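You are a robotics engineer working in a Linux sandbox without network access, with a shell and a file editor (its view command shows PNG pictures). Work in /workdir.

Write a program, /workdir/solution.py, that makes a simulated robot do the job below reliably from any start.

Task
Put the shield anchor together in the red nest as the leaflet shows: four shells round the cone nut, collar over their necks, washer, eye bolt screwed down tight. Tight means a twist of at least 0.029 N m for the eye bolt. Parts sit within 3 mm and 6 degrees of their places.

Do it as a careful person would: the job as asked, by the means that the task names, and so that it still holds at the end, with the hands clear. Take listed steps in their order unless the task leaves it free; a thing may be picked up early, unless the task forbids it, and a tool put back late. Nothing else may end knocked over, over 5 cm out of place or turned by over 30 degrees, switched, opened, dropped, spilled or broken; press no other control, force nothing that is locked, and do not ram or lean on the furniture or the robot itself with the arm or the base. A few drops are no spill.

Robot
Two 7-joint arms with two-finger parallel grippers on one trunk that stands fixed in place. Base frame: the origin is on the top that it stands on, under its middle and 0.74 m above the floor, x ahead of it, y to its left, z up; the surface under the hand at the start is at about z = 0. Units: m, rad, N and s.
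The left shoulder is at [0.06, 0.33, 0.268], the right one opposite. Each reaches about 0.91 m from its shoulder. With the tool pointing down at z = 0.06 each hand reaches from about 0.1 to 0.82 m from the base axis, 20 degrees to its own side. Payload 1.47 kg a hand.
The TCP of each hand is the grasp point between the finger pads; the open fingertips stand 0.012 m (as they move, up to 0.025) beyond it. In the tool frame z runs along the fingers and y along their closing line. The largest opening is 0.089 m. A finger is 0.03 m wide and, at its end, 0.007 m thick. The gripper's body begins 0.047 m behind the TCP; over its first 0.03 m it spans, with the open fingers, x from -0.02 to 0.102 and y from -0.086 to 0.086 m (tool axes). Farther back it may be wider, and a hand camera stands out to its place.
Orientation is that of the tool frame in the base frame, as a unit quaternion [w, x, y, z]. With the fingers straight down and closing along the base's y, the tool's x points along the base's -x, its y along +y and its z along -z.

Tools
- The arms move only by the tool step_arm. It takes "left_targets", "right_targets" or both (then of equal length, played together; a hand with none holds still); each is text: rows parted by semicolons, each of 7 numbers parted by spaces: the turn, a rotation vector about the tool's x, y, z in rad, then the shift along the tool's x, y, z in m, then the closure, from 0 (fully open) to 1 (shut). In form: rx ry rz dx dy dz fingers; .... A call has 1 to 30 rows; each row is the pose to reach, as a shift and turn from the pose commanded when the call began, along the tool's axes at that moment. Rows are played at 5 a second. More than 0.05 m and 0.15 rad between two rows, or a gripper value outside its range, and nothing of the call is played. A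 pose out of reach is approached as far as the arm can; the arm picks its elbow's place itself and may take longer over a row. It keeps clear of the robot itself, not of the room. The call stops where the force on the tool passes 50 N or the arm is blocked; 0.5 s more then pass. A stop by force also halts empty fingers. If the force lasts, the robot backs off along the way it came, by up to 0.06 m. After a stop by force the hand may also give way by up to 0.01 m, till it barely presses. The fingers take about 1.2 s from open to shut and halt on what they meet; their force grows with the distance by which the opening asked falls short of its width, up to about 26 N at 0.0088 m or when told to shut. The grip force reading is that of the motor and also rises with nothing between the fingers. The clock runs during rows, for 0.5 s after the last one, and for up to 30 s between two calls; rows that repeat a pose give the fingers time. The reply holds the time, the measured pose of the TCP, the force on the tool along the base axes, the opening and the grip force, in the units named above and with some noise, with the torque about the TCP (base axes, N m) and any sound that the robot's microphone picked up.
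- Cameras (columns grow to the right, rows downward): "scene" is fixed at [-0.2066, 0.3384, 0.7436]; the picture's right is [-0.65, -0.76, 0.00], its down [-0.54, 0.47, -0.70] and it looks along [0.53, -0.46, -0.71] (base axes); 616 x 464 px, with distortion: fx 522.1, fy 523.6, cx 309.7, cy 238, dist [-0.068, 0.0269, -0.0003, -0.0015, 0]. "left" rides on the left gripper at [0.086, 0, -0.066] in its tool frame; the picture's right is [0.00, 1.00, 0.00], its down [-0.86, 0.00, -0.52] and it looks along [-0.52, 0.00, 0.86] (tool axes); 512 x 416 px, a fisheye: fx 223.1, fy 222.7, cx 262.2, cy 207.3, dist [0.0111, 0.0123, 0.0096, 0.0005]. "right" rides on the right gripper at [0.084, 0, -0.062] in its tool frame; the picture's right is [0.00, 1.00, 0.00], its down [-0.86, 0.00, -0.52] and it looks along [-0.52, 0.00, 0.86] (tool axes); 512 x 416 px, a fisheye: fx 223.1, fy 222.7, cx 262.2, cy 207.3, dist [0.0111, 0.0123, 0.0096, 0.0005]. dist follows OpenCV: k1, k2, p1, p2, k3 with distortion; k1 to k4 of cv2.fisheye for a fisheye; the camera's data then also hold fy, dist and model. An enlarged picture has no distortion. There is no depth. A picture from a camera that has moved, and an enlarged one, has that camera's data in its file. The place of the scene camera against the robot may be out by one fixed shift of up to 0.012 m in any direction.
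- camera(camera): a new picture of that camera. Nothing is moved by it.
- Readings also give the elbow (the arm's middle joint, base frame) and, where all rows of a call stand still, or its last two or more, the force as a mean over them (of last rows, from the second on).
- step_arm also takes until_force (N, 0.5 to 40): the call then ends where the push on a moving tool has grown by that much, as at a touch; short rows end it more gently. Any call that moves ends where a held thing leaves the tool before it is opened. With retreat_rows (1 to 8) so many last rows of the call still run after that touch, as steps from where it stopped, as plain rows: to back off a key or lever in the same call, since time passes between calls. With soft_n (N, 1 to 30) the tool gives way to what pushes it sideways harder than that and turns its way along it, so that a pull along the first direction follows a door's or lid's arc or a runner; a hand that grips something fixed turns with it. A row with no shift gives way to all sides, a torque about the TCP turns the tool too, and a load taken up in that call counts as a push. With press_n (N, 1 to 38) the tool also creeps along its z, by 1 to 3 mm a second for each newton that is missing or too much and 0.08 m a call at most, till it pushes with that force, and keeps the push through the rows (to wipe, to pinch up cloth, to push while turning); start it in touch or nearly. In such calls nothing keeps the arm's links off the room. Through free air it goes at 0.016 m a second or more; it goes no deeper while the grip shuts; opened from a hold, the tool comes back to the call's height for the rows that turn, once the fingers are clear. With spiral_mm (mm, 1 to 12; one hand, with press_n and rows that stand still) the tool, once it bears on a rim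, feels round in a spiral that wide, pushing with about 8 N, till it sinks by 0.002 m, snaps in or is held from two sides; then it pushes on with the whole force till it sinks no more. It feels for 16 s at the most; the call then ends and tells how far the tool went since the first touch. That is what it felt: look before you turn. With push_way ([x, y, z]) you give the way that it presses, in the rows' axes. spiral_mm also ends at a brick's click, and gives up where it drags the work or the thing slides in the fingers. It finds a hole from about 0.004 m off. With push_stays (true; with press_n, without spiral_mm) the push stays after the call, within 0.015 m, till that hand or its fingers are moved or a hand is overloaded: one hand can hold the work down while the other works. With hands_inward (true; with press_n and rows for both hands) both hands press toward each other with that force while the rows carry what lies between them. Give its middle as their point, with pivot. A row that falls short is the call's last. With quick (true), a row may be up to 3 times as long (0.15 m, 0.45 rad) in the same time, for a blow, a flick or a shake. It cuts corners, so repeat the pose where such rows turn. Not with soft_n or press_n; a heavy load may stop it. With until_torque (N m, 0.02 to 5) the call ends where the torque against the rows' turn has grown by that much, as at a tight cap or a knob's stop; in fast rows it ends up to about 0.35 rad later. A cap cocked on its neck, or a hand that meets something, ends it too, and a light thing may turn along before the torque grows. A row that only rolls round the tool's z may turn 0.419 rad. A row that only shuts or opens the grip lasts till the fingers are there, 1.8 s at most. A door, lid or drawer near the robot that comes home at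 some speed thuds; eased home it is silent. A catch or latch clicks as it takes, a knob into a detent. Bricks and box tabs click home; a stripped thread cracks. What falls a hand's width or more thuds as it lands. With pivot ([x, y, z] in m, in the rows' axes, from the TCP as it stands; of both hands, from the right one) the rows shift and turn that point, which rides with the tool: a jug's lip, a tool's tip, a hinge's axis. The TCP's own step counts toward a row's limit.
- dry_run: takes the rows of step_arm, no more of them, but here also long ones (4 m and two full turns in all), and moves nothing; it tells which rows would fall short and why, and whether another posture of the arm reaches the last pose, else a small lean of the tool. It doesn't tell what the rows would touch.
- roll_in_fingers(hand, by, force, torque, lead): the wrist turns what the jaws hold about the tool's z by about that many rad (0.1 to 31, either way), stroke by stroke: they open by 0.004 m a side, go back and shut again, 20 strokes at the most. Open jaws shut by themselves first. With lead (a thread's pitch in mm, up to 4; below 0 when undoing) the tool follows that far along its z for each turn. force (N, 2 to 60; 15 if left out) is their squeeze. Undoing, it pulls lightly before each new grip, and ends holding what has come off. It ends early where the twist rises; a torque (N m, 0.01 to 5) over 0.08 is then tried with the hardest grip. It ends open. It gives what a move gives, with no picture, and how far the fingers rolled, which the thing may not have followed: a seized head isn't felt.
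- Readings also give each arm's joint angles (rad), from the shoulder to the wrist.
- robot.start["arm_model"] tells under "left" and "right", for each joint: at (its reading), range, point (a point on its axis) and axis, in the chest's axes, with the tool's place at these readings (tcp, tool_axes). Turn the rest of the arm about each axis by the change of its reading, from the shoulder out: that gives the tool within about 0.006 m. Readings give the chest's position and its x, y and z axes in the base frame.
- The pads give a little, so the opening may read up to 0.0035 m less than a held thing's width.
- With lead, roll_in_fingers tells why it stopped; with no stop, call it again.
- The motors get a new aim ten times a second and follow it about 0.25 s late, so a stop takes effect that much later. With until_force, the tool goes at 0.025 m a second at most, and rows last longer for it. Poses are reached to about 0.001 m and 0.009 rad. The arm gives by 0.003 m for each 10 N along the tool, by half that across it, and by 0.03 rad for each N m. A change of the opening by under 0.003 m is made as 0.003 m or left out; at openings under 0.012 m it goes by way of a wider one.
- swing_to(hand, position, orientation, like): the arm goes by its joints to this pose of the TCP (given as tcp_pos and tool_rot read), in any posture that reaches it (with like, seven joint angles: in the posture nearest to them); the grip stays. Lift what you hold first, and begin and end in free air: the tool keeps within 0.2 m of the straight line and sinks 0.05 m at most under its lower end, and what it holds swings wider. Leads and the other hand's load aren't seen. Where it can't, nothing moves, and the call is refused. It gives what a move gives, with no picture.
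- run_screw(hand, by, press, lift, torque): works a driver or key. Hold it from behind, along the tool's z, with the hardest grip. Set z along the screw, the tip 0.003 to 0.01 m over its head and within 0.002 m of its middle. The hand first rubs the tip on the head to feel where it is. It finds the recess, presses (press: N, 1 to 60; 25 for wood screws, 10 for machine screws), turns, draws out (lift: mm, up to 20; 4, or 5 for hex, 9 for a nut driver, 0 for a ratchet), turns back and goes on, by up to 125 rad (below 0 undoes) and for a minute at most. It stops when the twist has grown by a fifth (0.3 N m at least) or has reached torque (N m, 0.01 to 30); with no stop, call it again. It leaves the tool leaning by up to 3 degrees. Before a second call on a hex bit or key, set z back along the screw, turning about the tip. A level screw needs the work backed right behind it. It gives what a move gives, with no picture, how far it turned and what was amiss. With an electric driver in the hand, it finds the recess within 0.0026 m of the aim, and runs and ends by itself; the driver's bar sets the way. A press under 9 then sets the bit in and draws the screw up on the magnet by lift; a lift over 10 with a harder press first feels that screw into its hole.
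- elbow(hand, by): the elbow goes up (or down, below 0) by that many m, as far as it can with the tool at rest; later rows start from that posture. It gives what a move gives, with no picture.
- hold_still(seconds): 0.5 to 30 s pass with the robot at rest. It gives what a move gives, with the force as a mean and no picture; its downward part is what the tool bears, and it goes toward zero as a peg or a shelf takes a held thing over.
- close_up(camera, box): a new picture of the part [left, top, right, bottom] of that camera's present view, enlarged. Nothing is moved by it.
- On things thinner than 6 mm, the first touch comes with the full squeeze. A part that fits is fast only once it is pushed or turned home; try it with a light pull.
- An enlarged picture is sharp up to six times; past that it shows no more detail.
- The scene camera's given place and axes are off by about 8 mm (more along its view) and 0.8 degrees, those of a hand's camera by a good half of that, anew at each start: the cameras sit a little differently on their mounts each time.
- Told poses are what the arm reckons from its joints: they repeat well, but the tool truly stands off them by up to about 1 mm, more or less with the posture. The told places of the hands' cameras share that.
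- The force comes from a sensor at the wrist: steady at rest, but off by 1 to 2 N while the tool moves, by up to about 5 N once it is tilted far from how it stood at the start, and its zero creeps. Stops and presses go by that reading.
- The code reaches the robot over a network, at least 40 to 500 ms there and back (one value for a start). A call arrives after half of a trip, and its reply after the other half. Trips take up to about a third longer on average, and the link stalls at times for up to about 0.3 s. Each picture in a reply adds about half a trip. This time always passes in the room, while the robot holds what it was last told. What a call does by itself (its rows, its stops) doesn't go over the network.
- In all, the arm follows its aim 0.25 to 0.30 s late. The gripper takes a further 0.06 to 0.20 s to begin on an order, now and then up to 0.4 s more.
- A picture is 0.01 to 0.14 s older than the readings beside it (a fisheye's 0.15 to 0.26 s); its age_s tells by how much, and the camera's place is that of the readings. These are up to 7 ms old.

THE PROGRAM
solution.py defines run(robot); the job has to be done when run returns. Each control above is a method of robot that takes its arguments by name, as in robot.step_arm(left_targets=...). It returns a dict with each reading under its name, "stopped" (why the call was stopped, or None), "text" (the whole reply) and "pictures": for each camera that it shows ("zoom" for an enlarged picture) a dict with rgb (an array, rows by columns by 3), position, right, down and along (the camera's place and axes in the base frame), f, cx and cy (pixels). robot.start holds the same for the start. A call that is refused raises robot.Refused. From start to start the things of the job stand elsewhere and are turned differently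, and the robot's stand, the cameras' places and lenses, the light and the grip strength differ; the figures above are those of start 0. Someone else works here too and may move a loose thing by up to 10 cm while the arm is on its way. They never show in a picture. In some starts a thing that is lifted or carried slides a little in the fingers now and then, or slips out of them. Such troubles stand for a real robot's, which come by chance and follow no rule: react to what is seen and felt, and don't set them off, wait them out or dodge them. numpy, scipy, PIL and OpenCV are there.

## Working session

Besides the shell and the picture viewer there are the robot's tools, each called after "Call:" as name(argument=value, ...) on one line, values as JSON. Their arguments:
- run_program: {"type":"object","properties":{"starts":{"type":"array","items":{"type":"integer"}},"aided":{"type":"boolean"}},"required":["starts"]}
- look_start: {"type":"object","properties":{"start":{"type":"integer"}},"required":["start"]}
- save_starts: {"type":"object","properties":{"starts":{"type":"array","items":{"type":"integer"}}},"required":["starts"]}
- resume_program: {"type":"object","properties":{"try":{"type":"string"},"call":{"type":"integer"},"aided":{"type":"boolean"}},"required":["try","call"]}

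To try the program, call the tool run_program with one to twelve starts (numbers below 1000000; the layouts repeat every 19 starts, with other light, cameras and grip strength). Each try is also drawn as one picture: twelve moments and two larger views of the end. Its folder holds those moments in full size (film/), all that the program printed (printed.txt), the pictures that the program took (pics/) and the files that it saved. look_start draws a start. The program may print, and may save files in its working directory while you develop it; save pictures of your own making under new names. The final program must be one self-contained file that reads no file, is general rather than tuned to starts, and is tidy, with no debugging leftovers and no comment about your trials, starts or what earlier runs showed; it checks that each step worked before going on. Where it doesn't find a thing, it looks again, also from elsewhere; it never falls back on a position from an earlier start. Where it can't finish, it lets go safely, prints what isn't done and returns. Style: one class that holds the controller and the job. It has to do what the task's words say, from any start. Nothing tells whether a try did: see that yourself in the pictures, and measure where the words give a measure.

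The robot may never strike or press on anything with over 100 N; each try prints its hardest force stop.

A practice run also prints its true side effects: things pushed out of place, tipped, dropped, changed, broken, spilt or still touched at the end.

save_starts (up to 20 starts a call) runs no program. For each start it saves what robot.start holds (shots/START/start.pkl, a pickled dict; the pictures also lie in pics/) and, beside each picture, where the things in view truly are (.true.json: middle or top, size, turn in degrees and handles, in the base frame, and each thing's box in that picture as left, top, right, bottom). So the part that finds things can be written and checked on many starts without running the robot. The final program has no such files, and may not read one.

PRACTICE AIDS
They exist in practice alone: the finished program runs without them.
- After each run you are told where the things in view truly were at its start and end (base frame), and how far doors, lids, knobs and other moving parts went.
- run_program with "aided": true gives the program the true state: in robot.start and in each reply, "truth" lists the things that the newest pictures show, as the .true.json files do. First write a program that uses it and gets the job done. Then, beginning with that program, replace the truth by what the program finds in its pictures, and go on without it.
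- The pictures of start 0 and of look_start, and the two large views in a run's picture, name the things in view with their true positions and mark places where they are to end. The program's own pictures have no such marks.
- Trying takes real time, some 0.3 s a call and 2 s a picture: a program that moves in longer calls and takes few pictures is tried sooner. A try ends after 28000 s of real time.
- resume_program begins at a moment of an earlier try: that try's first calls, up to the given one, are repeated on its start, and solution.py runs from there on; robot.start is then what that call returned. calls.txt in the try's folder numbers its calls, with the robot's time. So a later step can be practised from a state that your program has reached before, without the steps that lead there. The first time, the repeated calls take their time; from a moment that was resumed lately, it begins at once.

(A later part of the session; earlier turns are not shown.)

```bash
cd /workdir; cat src/p1_geometry.py src/p4_motion.py
```

```text
"""Puts a shield anchor together: cone nut, four shells, collar, washer and eye bolt.

Lengths are in mm and angles in rad; a pose is a 4 x 4 matrix in the base frame. Every
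thing has a small model, whose edges are fitted to the pictures of the hand cameras and
whose solid keeps the hands clear of it.
"""
from functools import lru_cache
from types import SimpleNamespace as Record

import cv2
import numpy as np
from scipy.spatial.transform import Rotation

PI = np.pi
norm = np.linalg.norm
inverse = np.linalg.inv


# ------------------------------------------------------------------------------- poses

def frame(origin=(0, 0, 0), turn=(0, 0, 0)):
    """The pose, or stack of poses, with this origin and rotation vector."""
    origin, turn = np.broadcast_arrays(np.asarray(origin, float), np.asarray(turn, float))
    pose = np.zeros(origin.shape[:-1] + (4, 4))
    rotation = Rotation.from_rotvec(turn.reshape(-1, 3).copy()).as_matrix()
    pose[..., :3, :3] = rotation.reshape(origin.shape + (3,))
    pose[..., :3, 3] = origin
    pose[..., 3, 3] = 1
    return pose


def carry(pose, points):
    """Points given in a pose's own axes, in the axes that the pose is given in."""
    origin = pose[..., None, :3, 3] if pose.ndim > 2 else pose[:3, 3]
    return np.asarray(points, float) @ np.swapaxes(pose[..., :3, :3], -1, -2) + origin


def turn_of(pose):
    return Rotation.from_matrix(pose[..., :3, :3]).as_rotvec()


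def heading_of(vector):
    return np.arctan2(vector[1], vector[0])


def wrap(angle, period=2 * PI):
    return (angle + period / 2) % period - period / 2


def unit(vectors):
    return vectors / np.maximum(norm(vectors, axis=-1, keepdims=True), 1e-9)


def raised(pose, height):
    return frame((0, 0, height)) @ pose


def downward(origin, heading):
    """A tool pose with the fingers down and the camera towards the heading."""
    return frame(origin, (0, 0, heading)) @ frame(turn=(PI, 0, 0))


def grid(*axes):
    return np.stack(np.meshgrid(*axes, indexing='ij'), -1).reshape(-1, len(axes))


# ------------------------------------------------------------------------------ shapes
# A shape has edges and a distance function. An edge point is a row of place, direction
# and radius; with a radius it stands for the outline of a rod round that place.

def solid(edges, distance):
    place, radius = edges[:, :3], abs(edges[:, 6:])
    outward = unit(np.cross(edges[:, 3:6], np.random.default_rng(0).normal(size=place.shape)))
    return Record(edges=edges, distance=distance, surface=place + radius * outward,
                  low=(place - radius).min(0) - 1, high=(place + radius).max(0) + 1)


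def line(start, end, step, radii=(0, 0)):
    start, end = np.array([*start, radii[0]], float), np.array([*end, radii[1]], float)
    count = max(1, round(norm((end - start)[:3]) / step))
    points = start + (end - start) * ((np.arange(count) + 0.5) / count)[:, None]
    return np.c_[points[:, :3], np.tile(unit((end - start)[:3]), (count, 1)), points[:, 3]]


def arc(radius, height, step, half=PI, thickness=0):
    count = max(6, round(2 * half * radius / step))
    angle = half * (2 * (np.arange(count) + 0.5) / count - 1)
    x, y, zero = np.cos(angle), np.sin(angle), np.zeros(count)
    return np.c_[radius * x, radius * y, zero + height, -y, x, zero, zero + thickness]


def block(low, high, step=5.0):
    low, high = np.array(low, float), np.array(high, float)
    corners = grid(*zip(low, high))
    edges = [line(a, b, step) for a in corners for b in corners
             if np.sum(a != b) == 1 and np.all(a <= b)]

    def distance(points):
        out = np.maximum(low - points, points - high)
        return norm(np.maximum(out, 0), axis=-1) + np.minimum(out.max(-1), 0)
    return solid(np.vstack(edges), distance)


def lathe(profile, step=2.5, gap=None):
    """A closed (radius, height) outline turned round z; with a gap, a quarter of that."""
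    profile = np.array(profile, float)
    sides = list(zip(profile, np.roll(profile, -1, 0)))

    def half(radius):
        return PI if gap is None else PI / 4 - np.arcsin(gap / radius)

    def corner(radius, height, sign):
        return radius * np.cos(half(radius)), sign * radius * np.sin(half(radius)), height

    edges = [arc(radius, height, step, half(radius)) for radius, height in profile if radius]
    for (r0, z0), (r1, z1) in sides:
        for sign in (1, -1):
            if gap is not None:
                edges.append(line(corner(r0, z0, sign), corner(r1, z1, sign), step))
            elif z1 - z0 > 3 * abs(r1 - r0) and r0:
                edges.append(line((0, 0, z0), (0, 0, z1), step, (sign * r0, sign * r1)))

    def distance(points):
        x, y, z = np.moveaxis(points, -1, 0)
        r, nearest, inside = np.hypot(x, y), np.inf, False
        for (r0, z0), (r1, z1) in sides:
            if r0 or r1:
                dr, dz, pr, pz = r1 - r0, z1 - z0, r - r0, z - z0
                part = np.clip((pr * dr + pz * dz) / (dr * dr + dz * dz), 0, 1)
                nearest = np.minimum(nearest, (pr - part * dr) ** 2 + (pz - part * dz) ** 2)
                inside = inside ^ (((z0 > z) != (z1 > z)) & ((pr * dz - pz * dr) * dz < 0))
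        result = np.where(inside, -1, 1) * np.sqrt(nearest)
        return result if gap is None else np.maximum(result, (abs(y) - x) / 2 ** 0.5 + gap)
    return solid(np.vstack(edges), distance)


def post(radius, low, high, step=2.5):
    return lathe([(0, low), (radius, low), (radius, high), (0, high)], step)


def ring(radius, thickness, step=4.0):
    def distance(points):
        x, y, z = np.moveaxis(points, -1, 0)
        return np.hypot(np.hypot(x, y) - radius, z) - thickness
    edges = [arc(radius, 0, step, thickness=sign * thickness) for sign in (1, -1)]
    return solid(np.vstack(edges), distance)


def moved(shape, origin=(0, 0, 0), turn=(0, 0, 0)):
    pose = frame(origin, turn)
    back, edges = inverse(pose), shape.edges
    return solid(np.c_[carry(pose, edges[:, :3]), edges[:, 3:6] @ pose[:3, :3].T, edges[:, 6]],
                 lambda points: shape.distance(carry(back, points)))


def joined(*shapes):
    return solid(np.vstack([shape.edges for shape in shapes]),
                 lambda points: np.min([shape.distance(points) for shape in shapes], 0))


def drilled(shape, hole):
    return solid(np.vstack([shape.edges, hole.edges[shape.distance(hole.edges[:, :3]) < 0.1]]),
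                 lambda points: np.maximum(shape.distance(points), -hole.distance(points)))


def distance_to(things, points, limit):
    """How far each point lies from the nearest of the things, up to the limit."""
    nearest = np.full(np.shape(points)[:-1], float(limit))
    low, high = (bound(points, tuple(range(points.ndim - 1)), initial=start)
                 for bound, start in ((np.min, 1e6), (np.max, -1e6)))
    for item in things:
        shape = item.shape
        corners = carry(item.pose, grid(*zip(shape.low, shape.high)))
        if np.all(corners.min(0) < high + limit) and np.all(corners.max(0) > low - limit):
            local = carry(inverse(item.pose), points)
            near = np.all((local > shape.low - limit) & (local < shape.high + limit), -1)
            nearest[near] = np.minimum(nearest[near], shape.distance(local[near]))
    return nearest


# ------------------------------------------------------------------------------ motion

def polar(hand, pose):
    """Reach, azimuth and height of the TCP from the arm's foot, and the tool's twist and tilt there."""
    offset = pose[:2, 3] - hand.foot[:2]
    local = frame(turn=(0, 0, -heading_of(offset))) @ pose
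    axis = np.cross((0, 0, -1), local[:3, 2])
    tilt = unit(axis) * np.arctan2(norm(axis), -local[2, 2])
    twist = heading_of((frame(turn=-tilt) @ local)[:, 0])
    return np.array([norm(offset), heading_of(offset), pose[2, 3], twist, *tilt[:2]])


def stretch(hand, pose):
    """How far the wrist is from a comfortable reach; under 1 is easy."""
    return ((polar(hand, backed(pose, 200))[0] - 400) / 260) ** 4


def strain(hand, pose):
    """How awkward a tool pose is for this arm, by reach, twist and tilt."""
    twist, sideways, inward = polar(hand, pose)[3:]
    return stretch(hand, pose) + (twist / 2.2) ** 6 + sideways ** 2 + (2 if inward > 0 else 1) * inward ** 2


def in_rows(path, step):
    """Poses along a path, a function of the share of the way, close enough to be rows of a call."""
    poses = path(np.linspace(0, 1, 21)[:, None])
    moves = inverse(poses[:-1]) @ poses[1:]
    count = int(20 * max(norm(moves[:, :3, 3], axis=1).max() / step, norm(turn_of(moves), axis=1).max() / 0.13)) + 1
    return list(path(np.arange(1, count + 1)[:, None] / count))


def straight(start, goal, step=40):
    move = inverse(start) @ goal
    return in_rows(lambda share: start @ frame(share * move[:3, 3], share * turn_of(move)), step)


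def sweep(hand, start, goal):
    """A way round the arm's foot, on which the wrist does not pass its end stop."""
    first, last = polar(hand, start), polar(hand, goal)
    first[3] = hand.twist + wrap(first[3] - hand.twist)

    def path(share):
        reach, azimuth, height, twist, sideways, inward = (first + share * (last - first)).T
        zero = 0 * reach
        return (frame(hand.foot, np.c_[zero, zero, azimuth]) @ frame(np.c_[reach, zero, height], np.c_[sideways, inward, zero])
                @ frame(turn=np.c_[zero, zero, twist]) @ frame(turn=FLIPPED))
    return in_rows(path, 42)


def helix(start, angle, pitch, step):
    """Poses that roll the tool by the angle, while it follows a thread of that pitch."""
    angles = np.linspace(0, angle, int(abs(angle) / step) + 2)[1:, None]
    return list(start @ frame(angles * (0, 0, pitch / (2 * PI)), angles * (0, 0, 1)))


def backed(pose, distance):
    """The tool pose, drawn back along the fingers."""
    return pose @ frame((0, 0, -distance))


def apart(first, second):
    """How far two poses lie apart, with a turn counted by what it moves 100 mm from the origin."""
    move = inverse(first) @ second
    return norm(move[:3, 3]) + 100 * norm(turn_of(move))


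def surface(things):
    return np.vstack([carry(item.pose, item.shape.surface) for item in things])


def clearance(bodies, poses, obstacles):
    """The least gap, up to 30 mm, between the obstacles and the bodies carried through the poses."""
    poses = np.array(poses)
    return min(distance_to(obstacles, carry(poses, surface(bodies)), 30).min(),
               distance_to(bodies, carry(inverse(poses), surface(obstacles)), 30).min())


def grips(part, end):
    """Tool poses in the part's frame that hold it by that end, each with what speaks against it."""
    centre, bite, width = getattr(part.kind, end)
    up = inverse(part.pose)[:3, 2]
    if end != 'side':
        spins = SPINS if part.kind.round else (0, PI) if part.kind is BOLT else (PI / 2, -PI / 2)
        ways = grid(spins, (0, -0.35, 0.35, 0.6) if part.kind.round and end == 'top' else [0], [0], [0])
    elif part.kind is SHELL:
        ways = grid([PI * (up[0] < 0)], [0], (0, 15), [0])
    else:
        ways = grid(heading_of(up) + np.linspace(-0.5, 0.5, 5), *[(0, 0.3), (0, 12), (0, 4)] if part.kind is BOLT else [[0]] * 3)
    facing = {'top': (0, 0, 0), 'side': PI * unit(np.array([1, 0, 1])), 'bottom': FLIPPED}[end]
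    for spin, lean, lower, shallower in ways:
        site = frame(np.subtract(centre, (0, 0, lower)), (0, 0, spin)) @ frame(turn=facing)
        tip = downward((0, 0, 7 * abs(np.sin(lean)) + shallower - bite), 0) @ frame(turn=(0, lean, 0))
        yield site @ tip @ frame((8 * np.sign(lean), 0, -fingertip(width))), lean ** 2 + lower / 15 + shallower / 8
```

```bash
cd /workdir; cat src/p2_models.py; sed -n 1,330p src/p5_job.py
```

```text
# ------------------------------------------------------------------------------ models

OPEN = 88.8                       # the widest opening of the fingers
WIDE = 75.0                       # an opening at which the fingers clear the eye all round
PITCH = 2.0                       # of the eye bolt's thread
STROKE = (1.9, -1.7)              # the tool's twists between which it turns the eye
TIGHT = 0.029                     # the least twist of the eye bolt, in N m
WIND_UP = 0.26                    # how far past whole turns from where it was put in the eye bolt comes tight
LYING = (0, PI / 2, 0)            # the turn that lays a part's own z along x
FLIPPED = (PI, 0, 0)
SPINS = np.arange(-PI, PI, PI / 12)


def fingertip(width):
    """How far the fingertips stand beyond the TCP at this opening."""
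    return np.sqrt(55 ** 2 - ((width - 17) / 2) ** 2) - 31


def finger_outline():
    """Those edges of the open fingers that the hand's own camera sees well."""
    ends = [((16.7, 2.5, 0), (16.7, 6.4, 0), 1), ((16.7, 6.94, -2), (16.7, 6.94, -35), 2.5),
            ((16.7, 2.5, -37.3), (16.7, 6.4, -37.3), 1.3), ((15.5, 0, -5), (15.5, 0, -33), 3.5),
            ((-13.7, 0, -4), (-13.7, 0, -33), 2.5), ((11, 0, 1.18), (-11, 0, 1.18), 2.2),
            ((11, 0, -36.1), (-11, 0, -36.1), 2.8)]
    edges = np.vstack([line(*end) for end in ends]) + (0, 44.35, 8.66, 0, 0, 0, 0)
    return solid(np.vstack([edges, edges * (1, -1, 1, 1, -1, 1, 1)]), lambda points: np.ones(len(points)))


@lru_cache(None)
def hand_shape(width):
    """The fingers, their links, the body, the camera and the wrist, in the tool frame."""
    y, z = width / 2, fingertip(width)
    finger = joined(block((-15, y, z - 38), (15, y + 7, z), 4),
                    block((-8, y + 7, z - 38), (8, y + 14, z - 11), 6),
                    block((-13, y, z - 56), (13, y + 22, z - 38), 8),
                    block((-17, 0.6 * y + 5, -47), (17, 0.85 * y + 38, z - 56), 10))
    return joined(finger, moved(finger, turn=(0, 0, PI)),
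                  block((-20, -0.6 * y - 59, -80), (20, 0.6 * y + 59, -47), 12),
                  block((-38, -58, -150), (38, 58, -72), 16),
                  block((66, -17, -82), (102, 17, -47), 12),
                  block((38, -9, -130), (92, 9, -82), 16),
                  post(48, -300, -150, 30))


def kind(shape, colour='brass', rests=(), headings=(-PI, PI), step=3.0, round=False, **handling):
    """What is known of a sort of thing: its shape, its colour and the ways it may lie.

    A part also has its seat, the height at which it ends up in the nest; the heights over
    that at which it enters and is let go; and its grips by the top, the side and the bottom:
    the middle of the grip, how far the fingertips go past it, and the width between them.
    """
    points = np.random.default_rng(0).uniform(shape.low - 6, shape.high + 6, (40000, 3))
    depth, outline = shape.distance(points), shape.edges[:, :3]
    return Record(shape=shape, colour=colour, rests=rests or [frame()], headings=headings, step=step, round=round,
                  size=norm(np.ptp(outline, axis=0) + 14) / 2, middle=(outline.min(0) + outline.max(0)) / 2,
                  body=points[depth < 0][:48], halo=points[(depth > 4) & (depth < 7)][:48], **handling)


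SHELL_SLOTS = [frame((x - 9.5, y, 14)) for x in (-34, 34) for y in (-32, 32)]
WASHER_PEG = frame((34, -36, 23))

MAST_FOOT = kind(joined(post(47, 0, 55, 8), post(34, 55, 84, 8), block((-125, -26, 84), (70, 26, 105))))
MAST = kind(post(22, 105, 600, 15))
ARM_FOOT = kind(lathe([(0, 0), (64, 0), (64, 12), (50, 12), (50, 180), (85, 200), (85, 320), (0, 320)], 12))
NEST = kind(joined(drilled(block((-22, -22, 8.5), (22, 22, 37), 4),
                           lathe([(0, 12.5), (13.15, 12.5), (13.15, 35), (15.45, 37), (15.45, 40), (0, 40)], 3)),
                   block((-22, -54, 0), (22, 54, 8.5)),
                   *[moved(post(7.5, 8.5, 14, 8), (0, y, 0)) for y in (-38, 38)]),
            'red', headings=(-PI / 2, PI / 2), step=4.0)
SHELL_HOLDER = kind(joined(block((-62, -58, 0), (62, 58, 14), 8),
                           *[block((x - 8.8, y - 15, 14), (x + 8.8, y + 15, 38), 10)
                             for x in (-34, 34) for y in (-32, 32)]),
                    headings=(PI / 2, 3 * PI / 2), step=6.0)
BOLT_HOLDER = kind(joined(block((-66, -66, 0), (66, 66, 14), 8),
                          drilled(block((12, 12, 14), (60, 60, 58), 6), moved(post(8.4, 14, 58.05, 4), (36, 36, 0))),
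                          moved(post(5.3, 14, 28, 6), (34, -36, 0))), step=6.0)
LEAFLET = kind(moved(block((0, -211, 0), (2, 211, 298), 14), (0, 0, 3), (0, 0.52, 0)),
               None, headings=(-0.5, 0.5), step=16.0)

NUT = kind(lathe([(8.5, 0), (13, 0), (13, 5), (10.8, 5), (9.4, 35), (8.5, 35)], 2.0),
           rests=[frame(), frame((0, 0, 35), FLIPPED), frame((-17, 0, 13.5), (0, PI / 2 + 0.12, 0))], round=True,
           seat=12.5, entry=28, release=0,
           top=((0, 0, 35), 9, 19.4), side=((0, 0, 6), 8, 26), bottom=((0, 0, 0), 9, 26))
SHELL = kind(lathe([(11, 0), (12.8, 0), (12.8, 82), (11.1, 82), (11.1, 90), (9.5, 92),
                    (8.3, 92), (8.3, 33), (9.7, 30)], 2.0, gap=0.55),
             rests=[frame((-46, 0, 12.8), LYING), frame((46, 0, -6.2), (0, -PI / 2, 0))],
             seat=17.5, entry=25, release=10.5, top=((8.68, 0, 92), 8, 4.8), side=((0, 0, 40), 13, 17.3))
SLEEVE = kind(post(12.8, 38, 99))                                 # the four shells together in the nest
COLLAR = kind(lathe([(11.3, 0), (13.15, 0), (13.15, 11), (12.15, 12), (8.7, 12), (8.7, 10), (11.3, 10)], 2.0),
              rests=[frame(), frame((0, 0, 12), FLIPPED), frame((-6, 0, 13.15), LYING)], round=True,
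              seat=99.5, entry=13, release=0,
              top=((0, 0, 12), 9, 26.3), side=((0, 0, -11), 8, 26.3), bottom=((0, 0, 0), 4, 26.3))
WASHER = kind(lathe([(8.5, 0), (15, 0), (15, 3), (8.5, 3)], 2.0), round=True,
              seat=111.5, entry=7, release=0, top=((0, 0, 3), 7, 30))
BOLT = kind(joined(lathe([(0, -80), (6.8, -80), (7.8, -78.5), (7.8, 0), (17.5, 0), (17.5, 4), (11, 11), (0, 11)], 3),
                   moved(ring(24.3, 6.2), (0, 0, 36.5), (PI / 2, 0, 0))),
            rests=[frame((0, 0, 17.5), LYING) @ frame(turn=(0, 0, PI / 2 + roll)) for roll in (-0.4, 0, 0.4)],
            seat=115.5, entry=82, release=12, top=((0, 0, 67), 32, 12.4), side=((0, 0, -19), 9, 15.2))


def thing(name, sort, pose=None):
    return Record(name=name, kind=sort, shape=sort.shape, pose=pose, match=0.0)


def middle(item):
    return carry(item.pose, item.kind.middle)


def loosened(item, shift, tilt, spin=None, lift=None, axes=None):
    """The thing, with the slack for a fit: sideways, up, and about the level and upright axes."""
    item.axes = frame(middle(item)) if axes is None else axes
    item.slack = np.array([shift, shift, shift if lift is None else lift,
                           tilt, tilt, tilt if spin is None else spin])
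    return item


# ----------------------------------------------------------------------------- the job

class AnchorFitter:
    """Drives the hands, keeps track of the things and puts the anchor together.

    A step that does not come out as it should raises RuntimeError, and the job goes on
    from whatever the hands then hold and the cameras see.
    """

    def __init__(self, robot):
        self.robot = robot
        self.hands = [Record(name=name, side=side, foot=np.array([60.0, 330 * side, 0]), opening=OPEN,
                             load=None, held_width=0, calibrated=False) for name, side in (('left', 1), ('right', -1))]
        self.hands[0].other, self.hands[1].other = self.hands[::-1]
        self.read(robot.start)
        for hand in self.hands:
            hand.lens = robot.start['pictures'][hand.name]
            hand.mount = hand.told_mount = inverse(hand.pose) @ camera_pose(hand.lens)
        self.trunk = [thing('mast', MAST, frame()), thing('foot of the mast', MAST_FOOT, frame()),
                      *[thing('foot of an arm', ARM_FOOT, frame(hand.foot)) for hand in self.hands]]
        self.leaflet, self.nest = thing('leaflet', LEAFLET), thing('nest', NEST)
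        self.bolt_holder, self.shell_holder = thing('bolt holder', BOLT_HOLDER), thing('shell holder', SHELL_HOLDER)
        self.fixtures = [self.leaflet, self.nest, self.bolt_holder, self.shell_holder]
        self.shells = [thing(f'shell {number}', SHELL) for number in (1, 2, 3, 4)]
        for shell, facing in zip(self.shells, (0, PI, PI / 2, -PI / 2)):
            shell.facing = facing
        self.nut, self.collar = thing('cone nut', NUT), thing('collar', COLLAR)
        self.washer, self.bolt = thing('washer', WASHER), thing('eye bolt', BOLT)
        self.parts = [self.nut, *self.shells, self.collar, self.washer, self.bolt]
        for part in self.parts:
            part.seated = False
        self.chosen, self.failed = [], []

    def known(self, *without):
        """The things whose places are known."""
        return [item for item in self.trunk + self.fixtures + self.parts
                if item.pose is not None and not any(item is other for other in without)]

    def stack(self):
        return [part for part in self.parts if part.seated]

    def holder(self, part):
        return next((hand for hand in self.hands if hand.load is part), None)

    # ---- moving

    def read(self, reply):
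        for hand in self.hands:
            w, x, y, z = reply[f'{hand.name}_tool_rot']
            hand.pose = frame(1000 * np.array(reply[f'{hand.name}_tcp_pos']), Rotation.from_quat([x, y, z, w]).as_rotvec())
            hand.width = 1000 * reply[f'{hand.name}_gripper_width']
            hand.shape = hand_shape(round(hand.width))
            hand.twist = hand.side * reply[f'{hand.name}_joint angles'][6]
            hand.force, hand.torque = np.array(reply[f'{hand.name}_wrist_force']), np.array(reply[f'{hand.name}_ft_torque'])
            if hand.load:
                hand.load.pose = hand.pose @ hand.hold

    @staticmethod
    def rows(hand, poses):
        moves = inverse(hand.pose) @ np.array(poses)
        turns = turn_of(moves)
        for before, turn in zip(turns, turns[1:]):
            if norm(turn - before) > PI:                          # past half a turn: keep counting up
                turn -= 2 * PI * unit(turn)
        table = np.c_[turns, moves[:, :3, 3] / 1000, np.full(len(moves), 1 - hand.opening / OPEN)]
        return {f'{hand.name}_targets': ';'.join(' '.join(f'{value:.5f}' for value in row) for row in table)}

    def play(self, hand, poses, **options):
        """Moves the hand through the poses, and tells whether a limit in the options ended that early."""
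        for first in range(0, len(poses), 20):
            reply = self.robot.step_arm(**self.rows(hand, poses[first:first + 20]), **options)
            self.read(reply)
            for each in self.hands:
                if each.load and each.width < each.held_width - 3:
                    lost, each.load = each.load, None
                    raise RuntimeError(f'the {lost.name} slipped out of the {each.name} hand')
            if reply['stopped'] and not options:
                raise RuntimeError(f'the {hand.name} arm was stopped: {reply["stopped"]}')
            if reply['stopped']:
                return True
        return False

    def set_fingers(self, hand, opening):
        if abs(hand.opening - opening) > 1:
            hand.opening = opening
            self.play(hand, [hand.pose] * 2)

    def settle(self, hand, goal, point=(0, 0, 24)):
        """Goes straight to the goal, and makes up for what this point of the tool falls short by."""
        for _ in range(3):
            if norm(carry(goal, point) - carry(hand.pose, point)) < 0.25 and apart(goal, hand.pose) < 1.5:
                break
            self.play(hand, straight(hand.pose, goal, 15) + [goal])

    def feel(self, hand, goal, step, force=4):
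        """Goes straight towards the goal, and tells whether it touched something on the way."""
        return self.play(hand, straight(hand.pose, goal, step), until_force=force)

    def bodies(self, hand, opening):
        """The hand and its load, in the tool frame."""
        if hand.load:
            return [Record(shape=hand.shape, pose=frame()), Record(shape=hand.load.shape, pose=hand.hold)]
        return [Record(shape=hand_shape(round(opening)), pose=frame())]

    def route(self, hand, goal, opening):
        """The clearest way to the goal: up, across and down."""
        bodies, obstacles = self.bodies(hand, opening), [*self.known(hand.load), hand.other]
        points, ways = surface(bodies), []
        if apart(hand.pose, goal) < 25:
            return straight(hand.pose, goal)
        for height in (125, 170, 225, 280):
            start, end = (raised(pose, max(0, height - carry(pose, points)[:, 2].min())) for pose in (hand.pose, goal))
            across = sweep(hand, start, end)
            gap = clearance(bodies, across, obstacles)
            ways.append((min(gap, 22) - height / 100, straight(hand.pose, start) + across + straight(end, goal, 30)))
            if gap >= 22:
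                break
        merit, way = max(ways, key=lambda way: way[0])
        return way if merit > 2 else None

    def travel(self, hand, goal, opening=OPEN):
        way = self.route(hand, goal, opening)
        if way is None:
            raise RuntimeError(f'there is no clear way for the {hand.name} hand')
        if apart(hand.pose, goal) > 3:
            hand.opening = hand.opening if hand.load else opening
            self.play(hand, way + [goal])
        if not hand.load:
            self.set_fingers(hand, opening)
        if apart(hand.pose, goal) > 15:
            raise RuntimeError(f'the {hand.name} hand fell short of its goal')

    def park(self, *hands):
        for hand in hands:
            self.travel(hand, downward((280, 410 * hand.side, 310), hand.side * PI / 2))

    def choose(self, plans, obstacles):
        """The cheapest plan whose poses are clear of the obstacles and within the arm's reach."""
        for plan in plans:
            plan.gap = None
            plan.cost += 0.2 * min(1, apart(plan.hand.pose, plan.poses[0]) / 40)
            plan.cost += sum(0.5 * max(0, 1 - apart(tried.poses[-1], plan.poses[-1]) / 60)
                             for tried in self.failed if tried.hand is plan.hand)
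        refusals = 0
        while refusals < 10:
            plan = min(plans, key=lambda plan: plan.cost)
            if plan.cost > 12:
                break
            if plan.gap is None:
                plan.gap = clearance(self.bodies(plan.hand, plan.opening), plan.poses, obstacles)
                plan.cost += 5 / max(plan.gap + 0.3, 0.01) - 0.15
                continue
            if self.reaches(plan):
                self.chosen.append(plan)
                return plan
            refusals += 1
            for other in plans:
                if other.hand is plan.hand:
                    other.cost += 1 / max(apart(other.poses[-1], plan.poses[-1]) / 20, 0.01) ** 2
        raise RuntimeError('no hand has a clear way there')

    def reaches(self, plan):
        way = self.route(plan.hand, plan.poses[0], plan.opening)
        if way is None:
            return False
        way = way[:-1][::len(way) // 14 + 1] + [plan.poses[0], plan.poses[-1]]
        return 'fall short' not in self.robot.dry_run(**self.rows(plan.hand, way))['text']

    # ---- looking

    def look(self, hand, centre=None, radius=None, drift=0.01):
        """A list of one view from the hand's camera: all it sees, or the part round a centre if that shows."""
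        if centre is None:
            picture = self.robot.camera(camera=hand.name)['pictures'][hand.name]
        else:
            camera, size = hand.pose @ hand.mount, np.array(hand.lens['rgb'].shape[1::-1])
            pixel = project(hand.lens, camera, centre)
            if norm(pixel - size / 2) > 235 or not 10 < pixel[1] < 0.8 * size[1]:
                return []
            half = hand.lens['f'] * radius / norm(centre - camera[:3, 3])
            box = np.clip(np.round([*(pixel - half), *(pixel + half)]), 0, [*size, *size])
            picture = self.robot.close_up(camera=hand.name, box=[int(side) for side in box])['pictures']['zoom']
        return [Record(image=features(picture['rgb']), lens=picture, drift=drift, fields={},
                       camera=camera_pose(picture) @ inverse(hand.told_mount) @ hand.mount,
                       hands=[Record(shape=each.shape, pose=each.pose) for each in self.hands])]

    def calibrate(self, hand):
        """Finds how the camera truly sits on the hand, from where it shows the open fingers."""
        wide = self.look(hand)
        close = [view for y in (-46, 46) for view in self.look(hand, carry(hand.pose, (0, y, -5)), 30)]
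        for view in wide + close:
            view.camera, view.hands = hand.told_mount, []
        fingers = Record(shape=finger_outline(), kind=Record(size=60), pose=frame(),
                         axes=frame((0, 0, -10), turn_of(hand.told_mount)), slack=np.array([3.5, 3.5, 7, 0.008, 0.008, 0.008]))
        align(fingers, wide)
        fit([fingers], wide, (2, 1.5, 1))
        fit([fingers], close, (1.5, 1, 0.6, 0.4, 0.3))
        if fingers.match > 0.75:
            hand.mount, hand.calibrated = inverse(fingers.pose) @ hand.told_mount, True

    def survey(self, wanted):
        """Looks over the whole table and finds afresh all that is loose, until the wanted part is among it."""
        for shift, height in ((0, 310), (-60, 270), (30, 340)):
            wide = []
            self.park(*self.hands)
            for x, y, heading in ((300, 170, -2.5), (280, 410, PI / 2), (290, 170, 0)):
                for hand in self.hands:
                    self.travel(hand, downward((x + shift, y * hand.side, height), heading * hand.side))
                    if not hand.calibrated:
                        self.calibrate(hand)
                wide += [view for hand in self.hands if hand.calibrated for view in self.look(hand, drift=0.7)]
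            for item in self.fixtures + self.parts:
                if not (item is self.nest or getattr(item, 'seated', False)):
                    item.pose = None
            if all(hand.calibrated for hand in self.hands) and self.find_fixtures(wide):
                self.find_in_holders()
                self.find_on_table(wide)
                if wanted.pose is not None:
                    return
        raise RuntimeError(f'the {wanted.name} is not to be seen')

    def close_ups(self, centre, radius):
        return [view for hand in self.hands for view in self.look(hand, centre, radius, 1.5)]

    def find_fixtures(self, wide):
        for item in self.fixtures:
            if item.pose is None:
                near, step = 280 if item is self.leaflet else 50, item.kind.step
                cells = grid(np.arange(near, 620, step), np.arange(-420, 460, step))
                found = search(item.kind, cells, wide, wide, self.known())
                item.pose = found.pose if found.match > 0.42 else None
            if item is self.nest and item.pose is not None:
                refine(item, self.close_ups(middle(item), 70), self.known(item))
        return self.leaflet.pose is not None and self.nest.pose is not None

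    def missing(self, sort):
        return next((part for part in self.parts if part.kind is sort and part.pose is None), None)

    def find_in_holders(self):
        for holder, sort, slots in ((self.shell_holder, SHELL, SHELL_SLOTS), (self.bolt_holder, WASHER, [WASHER_PEG])):
            if holder.pose is None or not self.missing(sort):
                continue
            views = self.close_ups(middle(holder) + (0, 0, 25), 100)
            fit([loosened(holder, 2, 0.002, 0.03, 0.2)], views, (3, 2, 1.5), self.known(holder))
            for slot in slots:
                found = loosened(thing('', sort, holder.pose @ slot), 1, 0.01, 0.05, 0.05)
                fit([found], views, (2.5, 1.5, 1), self.known())
                if found.match > 0.5 and self.missing(sort):
                    self.missing(sort).pose = found.pose

    def find_on_table(self, wide):
        for cells in brass_patches(wide, self.known()):
            views = self.close_ups(np.r_[cells.mean(0), 10], norm(np.ptp(cells, axis=0)) / 2 + 15)
            while views:
                wanted = [part for part in map(self.missing, (BOLT, SHELL, NUT, WASHER, COLLAR)) if part]
                found = [(search(part.kind, cells, wide, views, self.known()), part) for part in wanted]
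                found = [(item, part) for item, part in found if item.match > 0.5]
                if not found:
                    break
                item, part = max(found, key=lambda pair: pair[0].merit + 0.1 * np.log(pair[0].kind.size))
                part.pose = item.pose
                cells = cells[distance_to([part], np.c_[cells, np.full(len(cells), 10)], 20) > 15]
                if len(cells) < 60:
                    break

    def locate(self, hand, part, slack):
        """Measures the part, and what lies right beside it, as this hand sees them."""
        giver = self.holder(part)
        views = self.look(hand, middle(part), part.kind.size + 12)
        if part.kind is SHELL or giver:
            views += self.look(hand, carry(part.pose, part.kind.top[0]), 30)
        if giver:
            views += self.look(giver, middle(part), part.kind.size + 12, 2)
        beside = [loosened(item, 1.5, 0.002, 0.02, 0.3) for item in self.fixtures[1:]
                  if item.pose is not None and distance_to([item], surface([part]), 20).min() < 20]
        found = loosened(Record(**vars(part)), slack, slack / (50 if giver else 150), slack / 60, slack if giver else 0.05)
        track(found, beside, views, self.known(part, *beside))
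        if found.match < 0.42:
            raise RuntimeError(f'the {part.name} is not where it was')
        part.pose = found.pose
        if giver:
            giver.hold = inverse(giver.pose) @ part.pose

    # ---- taking hold

    def grip_plans(self, part, end, hands):
        width, plans = getattr(part.kind, end)[2], []
        points = hand_shape(round(width)).surface
        for grip, doubt in grips(part, end):
            goal = part.pose @ grip
            goal = backed(goal, max(0, 0.7 - carry(goal, points)[:, 2].min()))
            hover = backed(goal, max(45, (145 - goal[2, 3]) / max(-goal[2, 2], 0.8)))
            for hand in hands:
                cost = strain(hand, goal) + doubt
                if part.kind is SHELL and end == 'top':
                    cost += strain(hand, self.seat(part, part.facing) @ grip)
                plans += [Record(hand=hand, grip=inverse(part.pose) @ goal, width=width, opening=max(12.5, width + spare),
                                 poses=[hover, *straight(hover, goal, 16)], cost=cost + extra)
                          for spare, extra in ((15, 0), (8, 0.6))]
        return plans

    def take(self, part, end, hands):
        """Looks at the part from close by and shuts one of the hands on that end of it."""
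        giver, plan = self.holder(part), None
        self.park(*hands)
        for _ in range(4):
            earlier, plan = plan, self.choose(self.grip_plans(part, end, hands), self.known(part) + [giver] * bool(giver))
            hand = plan.hand
            if earlier and earlier.hand is hand and apart(hand.pose, plan.poses[0]) < 25:
                break
            if not giver:
                self.park(hand.other)
            self.travel(hand, plan.poses[0], plan.opening)
            self.locate(hand, part, 3)
        self.set_fingers(hand, plan.opening)
        self.settle(hand, plan.poses[0])
        if self.feel(hand, backed(plan.poses[-1], 12), 5) or self.feel(hand, backed(plan.poses[-1], 2), 2.5):
            raise RuntimeError(f'the fingers met something on the way to the {part.name}')
        self.locate(hand, part, 1.5)
        goal = part.pose @ plan.grip
        goal[:3, :3] = plan.poses[-1][:3, :3]
        self.settle(hand, backed(goal, 2))
        if self.feel(hand, goal, 1):
            self.settle(hand, backed(hand.pose, 0.5))
        self.set_fingers(hand, 0)
        if abs(hand.width - plan.width) > 2.5:
            self.set_fingers(hand, plan.opening)
            raise RuntimeError(f'the fingers did not shut on the {part.name}')
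        if giver:
            self.release(giver, 110)
```

```bash
cd /workdir; sed -n 330,650p src/p5_job.py
```

```text
            self.release(giver, 110)
        hand.load, hand.end, hand.held_width, hand.hold = part, end, hand.width, inverse(plan.grip)
        part.seated = False
        if not giver:
            if self.feel(hand, backed(hand.pose, 35), 5, 15):
                hand.load = None
                raise RuntimeError(f'the {part.name} is caught on something')
            self.play(hand, straight(hand.pose, plan.poses[0], 25))

    def release(self, hand, retreat):
        hand.load = None
        if not hand.opening:
            self.set_fingers(hand, max(12.5, hand.width + 8, hand.held_width + 8))
        self.play(hand, straight(hand.pose, backed(hand.pose, 12), 6) + straight(backed(hand.pose, 12), backed(hand.pose, retreat), 25))

    def pick_up(self, part):
        if part.pose is None:
            self.survey(part)
        upright = part.pose[2, 2]
        end = 'top' if upright > 0.7 else 'bottom' if upright < -0.7 and hasattr(part.kind, 'bottom') else 'side'
        self.take(part, end, self.hands)

    def hand_over(self, part):
        """One hand holds the part out level across the table, and the other takes it by the top."""
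        giver, plans = self.holder(part), []
        self.park(giver.other)
        for x, y, z, heading in grid((270, 320, 370), (-50, 10, 70, 130), (200, 250, 300), (1.45, 1.7, 1.95)):
            spot = np.array([x, y * giver.side, z])
            pose = frame(spot, (0, 0, -giver.side * heading)) @ frame(turn=(0, -PI / 2, 0)) @ downward((0, 0, 0), 0)
            tops = list(grips(part, 'top'))[::1 + 11 * part.kind.round]
            taking = min(stretch(giver.other, pose @ giver.hold @ grip) for grip, _ in tops)
            over_nest = max(0, 1 - norm(spot[:2] - self.nest.pose[:2, 3]) / 100)
            plans.append(Record(hand=giver, opening=0, poses=[pose, backed(pose, 110)],
                                cost=3 * stretch(giver, pose) + taking + over_nest + z / 300))
        self.travel(giver, self.choose(plans, self.known(part)).poses[0])
        self.take(part, 'top', [giver.other])
        self.park(giver)

    # ---- putting in

    def seat(self, part, spin):
        """The pose in which the part belongs in the nest, turned by the spin."""
        return frame(self.nest.pose[:3, 3] + (0, 0, part.kind.seat), (0, 0, heading_of(self.nest.pose[:, 0]) + spin))

    def entry(self, part, spin):
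        """The pose from which the part goes down: centred on whatever it has to go over or into."""
        pose = raised(self.seat(part, spin), part.kind.entry)
        under = self.shells if part is self.collar else [self.collar] if part is self.washer else [self.washer] * (part is self.bolt)
        if under:
            pose[:2, 3] = np.mean([carry(item.pose, item.kind.top[0])[:2] for item in under], 0)
        return pose

    def watch(self, hand, part):
        """Puts the hand where its camera has the part's seat in view from the side."""
        plans, focus = [], np.r_[self.nest.pose[:2, 3], 60 if part is self.nut else 110]
        for heading, distance in grid(hand.side * np.radians([60, 75, 90, 105, 120]), (215, 260)):
            pose = downward(focus + distance * np.array([np.cos(heading), np.sin(heading), 0.75]), heading)
            plans.append(Record(hand=hand, opening=OPEN, poses=[pose], cost=strain(hand, pose) + distance / 200))
        self.travel(hand, self.choose(plans, [*self.known(), hand.other]).poses[0])

    def sight(self, hand, part, axes, slack):
        """Measures the part together with the nest and what is in it, from both hands."""
        top = carry(part.pose, part.kind.top[0])
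        spots = [(np.r_[self.nest.pose[:2, 3], 35], 50)]
        if part.kind is not NUT:
            spots.append((np.r_[self.nest.pose[:2, 3], 125], 38))
        if part is self.bolt:
            spots.append((top - (0, 0, 45), 55))
        views = [view for centre, radius in spots for view in self.look(hand, centre, radius)]
        views += self.look(hand.other, (spots[0][0] + top) / 2, norm(top - spots[0][0]) / 2 + 45, 1.5)
        below = [item for item in self.stack() if item is not part]
        others = self.known(part, self.nest, *below)
        for reaches, slackness in (((3, 2, 1.2), 1.5), ((1.2, 0.8, 0.6), 0.5)):
            before = self.nest.pose
            views = fit([loosened(self.nest, slackness, 0.001, 0.01, 0.1)], views, reaches, self.known(self.nest))
            for item in below:
                item.pose = self.nest.pose @ inverse(before) @ item.pose
        part.axes, part.slack = axes, np.array(slack)
        beside = [loosened(item, 0.5, 0.015, 0.03, 0.3, frame(item.pose[:3, 3])) for item in below]
        track(part, [loosened(self.nest, 0.3, 0.001, 0.003), *beside], views, others)

    def put_in(self, part):
        hand, sort = self.holder(part), part.kind
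        aside = frame((14 * (sort is SHELL), 0, 0))
        plans = []
        for spin in [part.facing] if sort is SHELL else SPINS[::6] + WIND_UP if sort is BOLT else SPINS:
            poses = [raised(self.entry(part, spin) @ aside, 18), raised(self.seat(part, spin), sort.release)]
            poses = [pose @ inverse(hand.hold) for pose in poses]
            plans.append(Record(hand=hand, opening=0, poses=poses, spin=spin,
                                cost=strain(hand, poses[1]) - 0.25 * hand.side * poses[1][1, 0]))
        self.park(hand.other)
        plan = self.choose(plans, self.known(part, self.nest, *self.stack()))
        self.travel(hand, plan.poses[0])
        self.watch(hand.other, part)
        for _ in range(3):
            self.sight(hand, part, hand.pose @ frame((0, 0, 15)), (2, 0.4, 2.5, 0.01, 0.06, 0.03))
            if part.match < 0.4:
                raise RuntimeError(f'the {part.name} is not to be seen in the fingers')
            hand.hold = inverse(hand.pose) @ part.pose
            tool = inverse(hand.hold)
            entry, foot = self.entry(part, plan.spin), carry(hand.hold, (0, 0, sort.shape.low[2]))
            self.settle(hand, entry @ aside @ tool, foot)
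            if sort is SHELL:
                self.feel(hand, entry @ tool, 1.5, 3)
                self.settle(hand, entry @ tool, foot)
            home = raised(self.seat(part, plan.spin), sort.release - 2 * (sort is not SHELL))
            if part is self.washer:
                home[:2, 3] = entry[:2, 3]
            self.feel(hand, home @ tool, 2, 8)
            if part.pose[2, 3] - self.seat(part, 0)[2, 3] < sort.release + 2:
                break
            self.play(hand, straight(hand.pose, entry @ tool, 8) + straight(entry @ tool, raised(entry @ aside, 18) @ tool, 8))
        else:
            raise RuntimeError(f'the {part.name} does not go in')
        self.release(hand, 45)
        self.check_seated(hand, part, 0.4)
        if not part.seated:
            raise RuntimeError(f'the {part.name} does not sit right')

    def check_seated(self, hand, part, least_match):
        spin = part.facing if part.kind is SHELL else heading_of((inverse(self.nest.pose) @ part.pose)[:, 0])
        seat = raised(self.seat(part, spin), part.kind.release * (part is self.bolt))
        part.pose = seat.copy()
        self.sight(hand, part, frame(seat[:3, 3]), (1, 1, 3, 0.015, 0.015, 0.04))
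        offset = norm(middle(part) - carry(seat, part.kind.middle))
        part.seated = part.match > least_match and offset < 2.5 and part.pose[2, 2] > np.cos(0.08)

    def install(self, part):
        if part.seated:
            return
        if not self.holder(part):
            self.pick_up(part)
        if self.holder(part).end != 'top':
            self.hand_over(part)
        self.put_in(part)

    # ---- screwing

    def eye_grip(self, hand):
        """The upright grip on the eye that leaves the wrist most room to turn it clockwise."""
        centre = self.bolt.pose[:3, 3] + (0, 0, 35 + fingertip(BOLT.top[2]))
        azimuth = heading_of(centre - hand.foot)
        twist = STROKE[0] - (STROKE[0] + azimuth - heading_of(self.bolt.pose[:, 0])) % PI
        return downward(centre, azimuth + twist)

    def reach_eye(self):
        """Brings the better placed hand down round the eye, open wide enough to roll past it."""
        plans = []
        self.park(*self.hands)
        for hand in self.hands:
            grip = self.eye_grip(hand)
            first = grip @ frame(turn=(0, 0, polar(hand, grip)[3] - STROKE[0]))
            poses = [backed(grip, 55), *helix(first, STROKE[0] - STROKE[1], 0, 0.3), grip]
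            plans.append(Record(hand=hand, opening=WIDE, poses=poses, cost=stretch(hand, grip)))
        plan = self.choose(plans, self.known(*self.stack()))
        self.travel(plan.hand, plan.poses[0], WIDE)
        self.bolt_gap(plan.hand)
        if self.feel(plan.hand, plan.poses[-1], 5):
            raise RuntimeError('the fingers met something on the way to the eye')
        return plan.hand

    def bolt_gap(self, hand):
        """Measures how far the bolt still stands over its seat."""
        self.sight(hand, self.bolt, frame(self.bolt.pose[:3, 3]), (1, 1, 3, 0.015, 0.015, 0.05))
        if self.bolt.match < 0.4:
            raise RuntimeError('the eye bolt is not to be seen in the nest')
        return self.bolt.pose[2, 3] - self.seat(self.bolt, 0)[2, 3]

    @staticmethod
    def roll_to(hand, twist):
        return helix(hand.pose, polar(hand, hand.pose)[3] - twist, 0, 0.4)

    def turn_eye(self, hand, angle, pitch=0, press=0):
        """Turns the eye clockwise, stroke by stroke, and tells the twist felt at the end of the last."""
        while angle > 0:
            grip = self.eye_grip(hand)
            start = polar(hand, grip)[3]
            stroke = min(angle, start - STROKE[1])
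            angle -= stroke
            self.play(hand, self.roll_to(hand, start) + [grip])
            self.set_fingers(hand, 0)
            if abs(hand.width - BOLT.top[2]) > 2.5:
                raise RuntimeError('the fingers did not shut on the eye')
            if press:
                self.play(hand, [hand.pose] * 5 + helix(hand.pose, stroke, pitch, 0.15), press_n=press)
            else:
                self.play(hand, helix(hand.pose, stroke, pitch, 0.25))
            torque = hand.torque[2]
            self.set_fingers(hand, WIDE)
            height = max(self.bolt.pose[2, 3] - pitch * stroke / (2 * PI), self.seat(self.bolt, 0)[2, 3])
            self.bolt.pose = frame((*self.bolt.pose[:2, 3], height), (0, 0, heading_of(grip[:, 0]) - stroke))
        return torque - hand.torque[2]

    def run_in(self, hand):
        gap = self.bolt_gap(hand)
        while gap > 0.7:
            self.turn_eye(hand, 2 * PI * min(gap + 0.5, 6.5) / PITCH, PITCH)
            gap, before = self.bolt_gap(hand), gap
            if gap > max(0.7, before - 0.3):
                raise RuntimeError('the eye bolt does not go down as it is turned')

    def tighten(self, hand):
        """The anchor turns freely in the nest, so the hand presses it down to turn against its friction."""
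        twists = []
        for press in (12, 12, 12, 12, 15, 15, 18, 18):
            twists.append(self.turn_eye(hand, 0.45, press=press))
            if len(twists) >= 3 and np.median(twists[-3:]) > 2 * TIGHT:
                return
        raise RuntimeError('the eye bolt does not come tight')

    def seam_turn(self, hand):
        """Rolls the camera round the anchor, and tells how far anticlockwise of the nest's corners the seams are."""
        seams = 0
        for twist in np.linspace(STROKE[1], STROKE[0], 4):
            self.play(hand, self.roll_to(hand, twist))
            sleeve = loosened(thing('sleeve', SLEEVE, frame(self.nest.pose[:3, 3])), 2, 0.01, 0.001, 0.1)
            views = fit([sleeve], self.look(hand, middle(sleeve), 40), (2.5, 1.5, 0.8), [self.nest, self.bolt])
            seams += sum(seam_direction(sleeve, view) for view in views)
        if abs(seams) < 1.2:
            raise RuntimeError('the seams between the shells are not to be seen')
        return wrap(np.angle(seams) / 4 - heading_of(self.nest.pose[:, 0]) - PI / 4, PI / 2)

    def square(self, hand):
        """Turns the tight anchor on until its seams and its eye stand as the leaflet shows them."""
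        for _ in range(5):
            turn = self.seam_turn(hand)
            eye = heading_of(self.bolt.pose[:, 0]) - heading_of(self.nest.pose[:, 1])
            if abs(wrap(eye - turn, PI)) > 1:
                turn += PI / 2
            if abs(turn) < 0.025:
                return
            self.turn_eye(hand, turn % PI - 0.01)
        raise RuntimeError('the anchor does not come square to the nest')

    def screw_down(self, bolt):
        hand = self.reach_eye()
        self.run_in(hand)
        self.tighten(hand)
        self.square(hand)
        if self.bolt_gap(hand) > 1:
            raise RuntimeError(f'the {bolt.name} stands over its seat')
        self.release(hand, 60)

    # ---- the whole job

    def put_down(self, hand):
        """Sets the hand's load down on a free spot of the table."""
        plans, points = [], surface(self.bodies(hand, 0))
        for x, y in grid(np.arange(150, 451, 50), np.arange(-300, 301, 50)):
            pose = downward((x, y, 0), heading_of((x, y) - hand.foot[:2]))
            pose = raised(pose, -carry(pose, points)[:, 2].min())
            plans.append(Record(hand=hand, opening=0, poses=[raised(pose, 130), raised(pose, 60), pose], cost=strain(hand, pose)))
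        self.park(hand.other)
        plan = self.choose(plans, self.known(hand.load))
        self.travel(hand, plan.poses[0])
        self.feel(hand, raised(plan.poses[-1], -3), 4)
        self.release(hand, 60)

    def draw_back(self):
        """Takes empty hands away from whatever they were at."""
        for hand in self.hands:
            if not hand.load and hand.opening < OPEN:
                self.release(hand, np.clip(260 - hand.pose[2, 3], 60, 110))

    def recover(self, part, start_afresh):
        """Clears the hands after a trouble, and forgets where the part is unless it shows in the nest."""
        self.draw_back()
        if self.holder(part) and start_afresh:
            self.put_down(self.holder(part))
        if self.holder(part) or part.seated or self.nest.pose is None:
            return
        last_seen, part.pose = part.pose, None
        if last_seen is None or norm(last_seen[:2, 3] - self.nest.pose[:2, 3]) < 35:
            self.park(*self.hands)
            for hand in self.hands:
                self.watch(hand, part)
            part.pose = frame() if last_seen is None else last_seen
            self.check_seated(self.hands[0], part, 0.65)
            if part.match <= 0.65:
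                part.pose = None

    def persist(self, step, part):
        self.failed = []
        for attempt in range(8):
            self.chosen = []
            try:
                if attempt:
                    self.recover(part, attempt % 3 == 0)
                return step(part)
            except (RuntimeError, self.robot.Refused) as trouble:
                print(f'Trying again, since {trouble}.')
                self.failed += self.chosen
        raise RuntimeError(f'the {part.name} gives trouble again and again')

    def clear_hands(self):
        self.draw_back()
        for hand in self.hands:
            if hand.load:
                self.put_down(hand)
        self.park(*self.hands)

    def run(self):
        steps = [(self.install, part, f'put in the {part.name}') for part in self.parts]
        steps.append((self.screw_down, self.bolt, 'screw the eye bolt down tight'))
        try:
            for hand in self.hands:
                self.play(hand, straight(hand.pose, raised(hand.pose, max(0, 320 - hand.pose[2, 3]))))
            while steps:
                self.persist(*steps[0][:2])
                steps.pop(0)
            print('The shield anchor is together and its eye bolt is tight.')
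        except (RuntimeError, self.robot.Refused) as trouble:
            print(f'Stopped, since {trouble}. Not done:', ', '.join(words for _, _, words in steps))
        try:
            self.clear_hands()
        except (RuntimeError, self.robot.Refused) as trouble:
            print(f'The hands are not clear, since {trouble}.')


def run(robot):
    AnchorFitter(robot).run()
```

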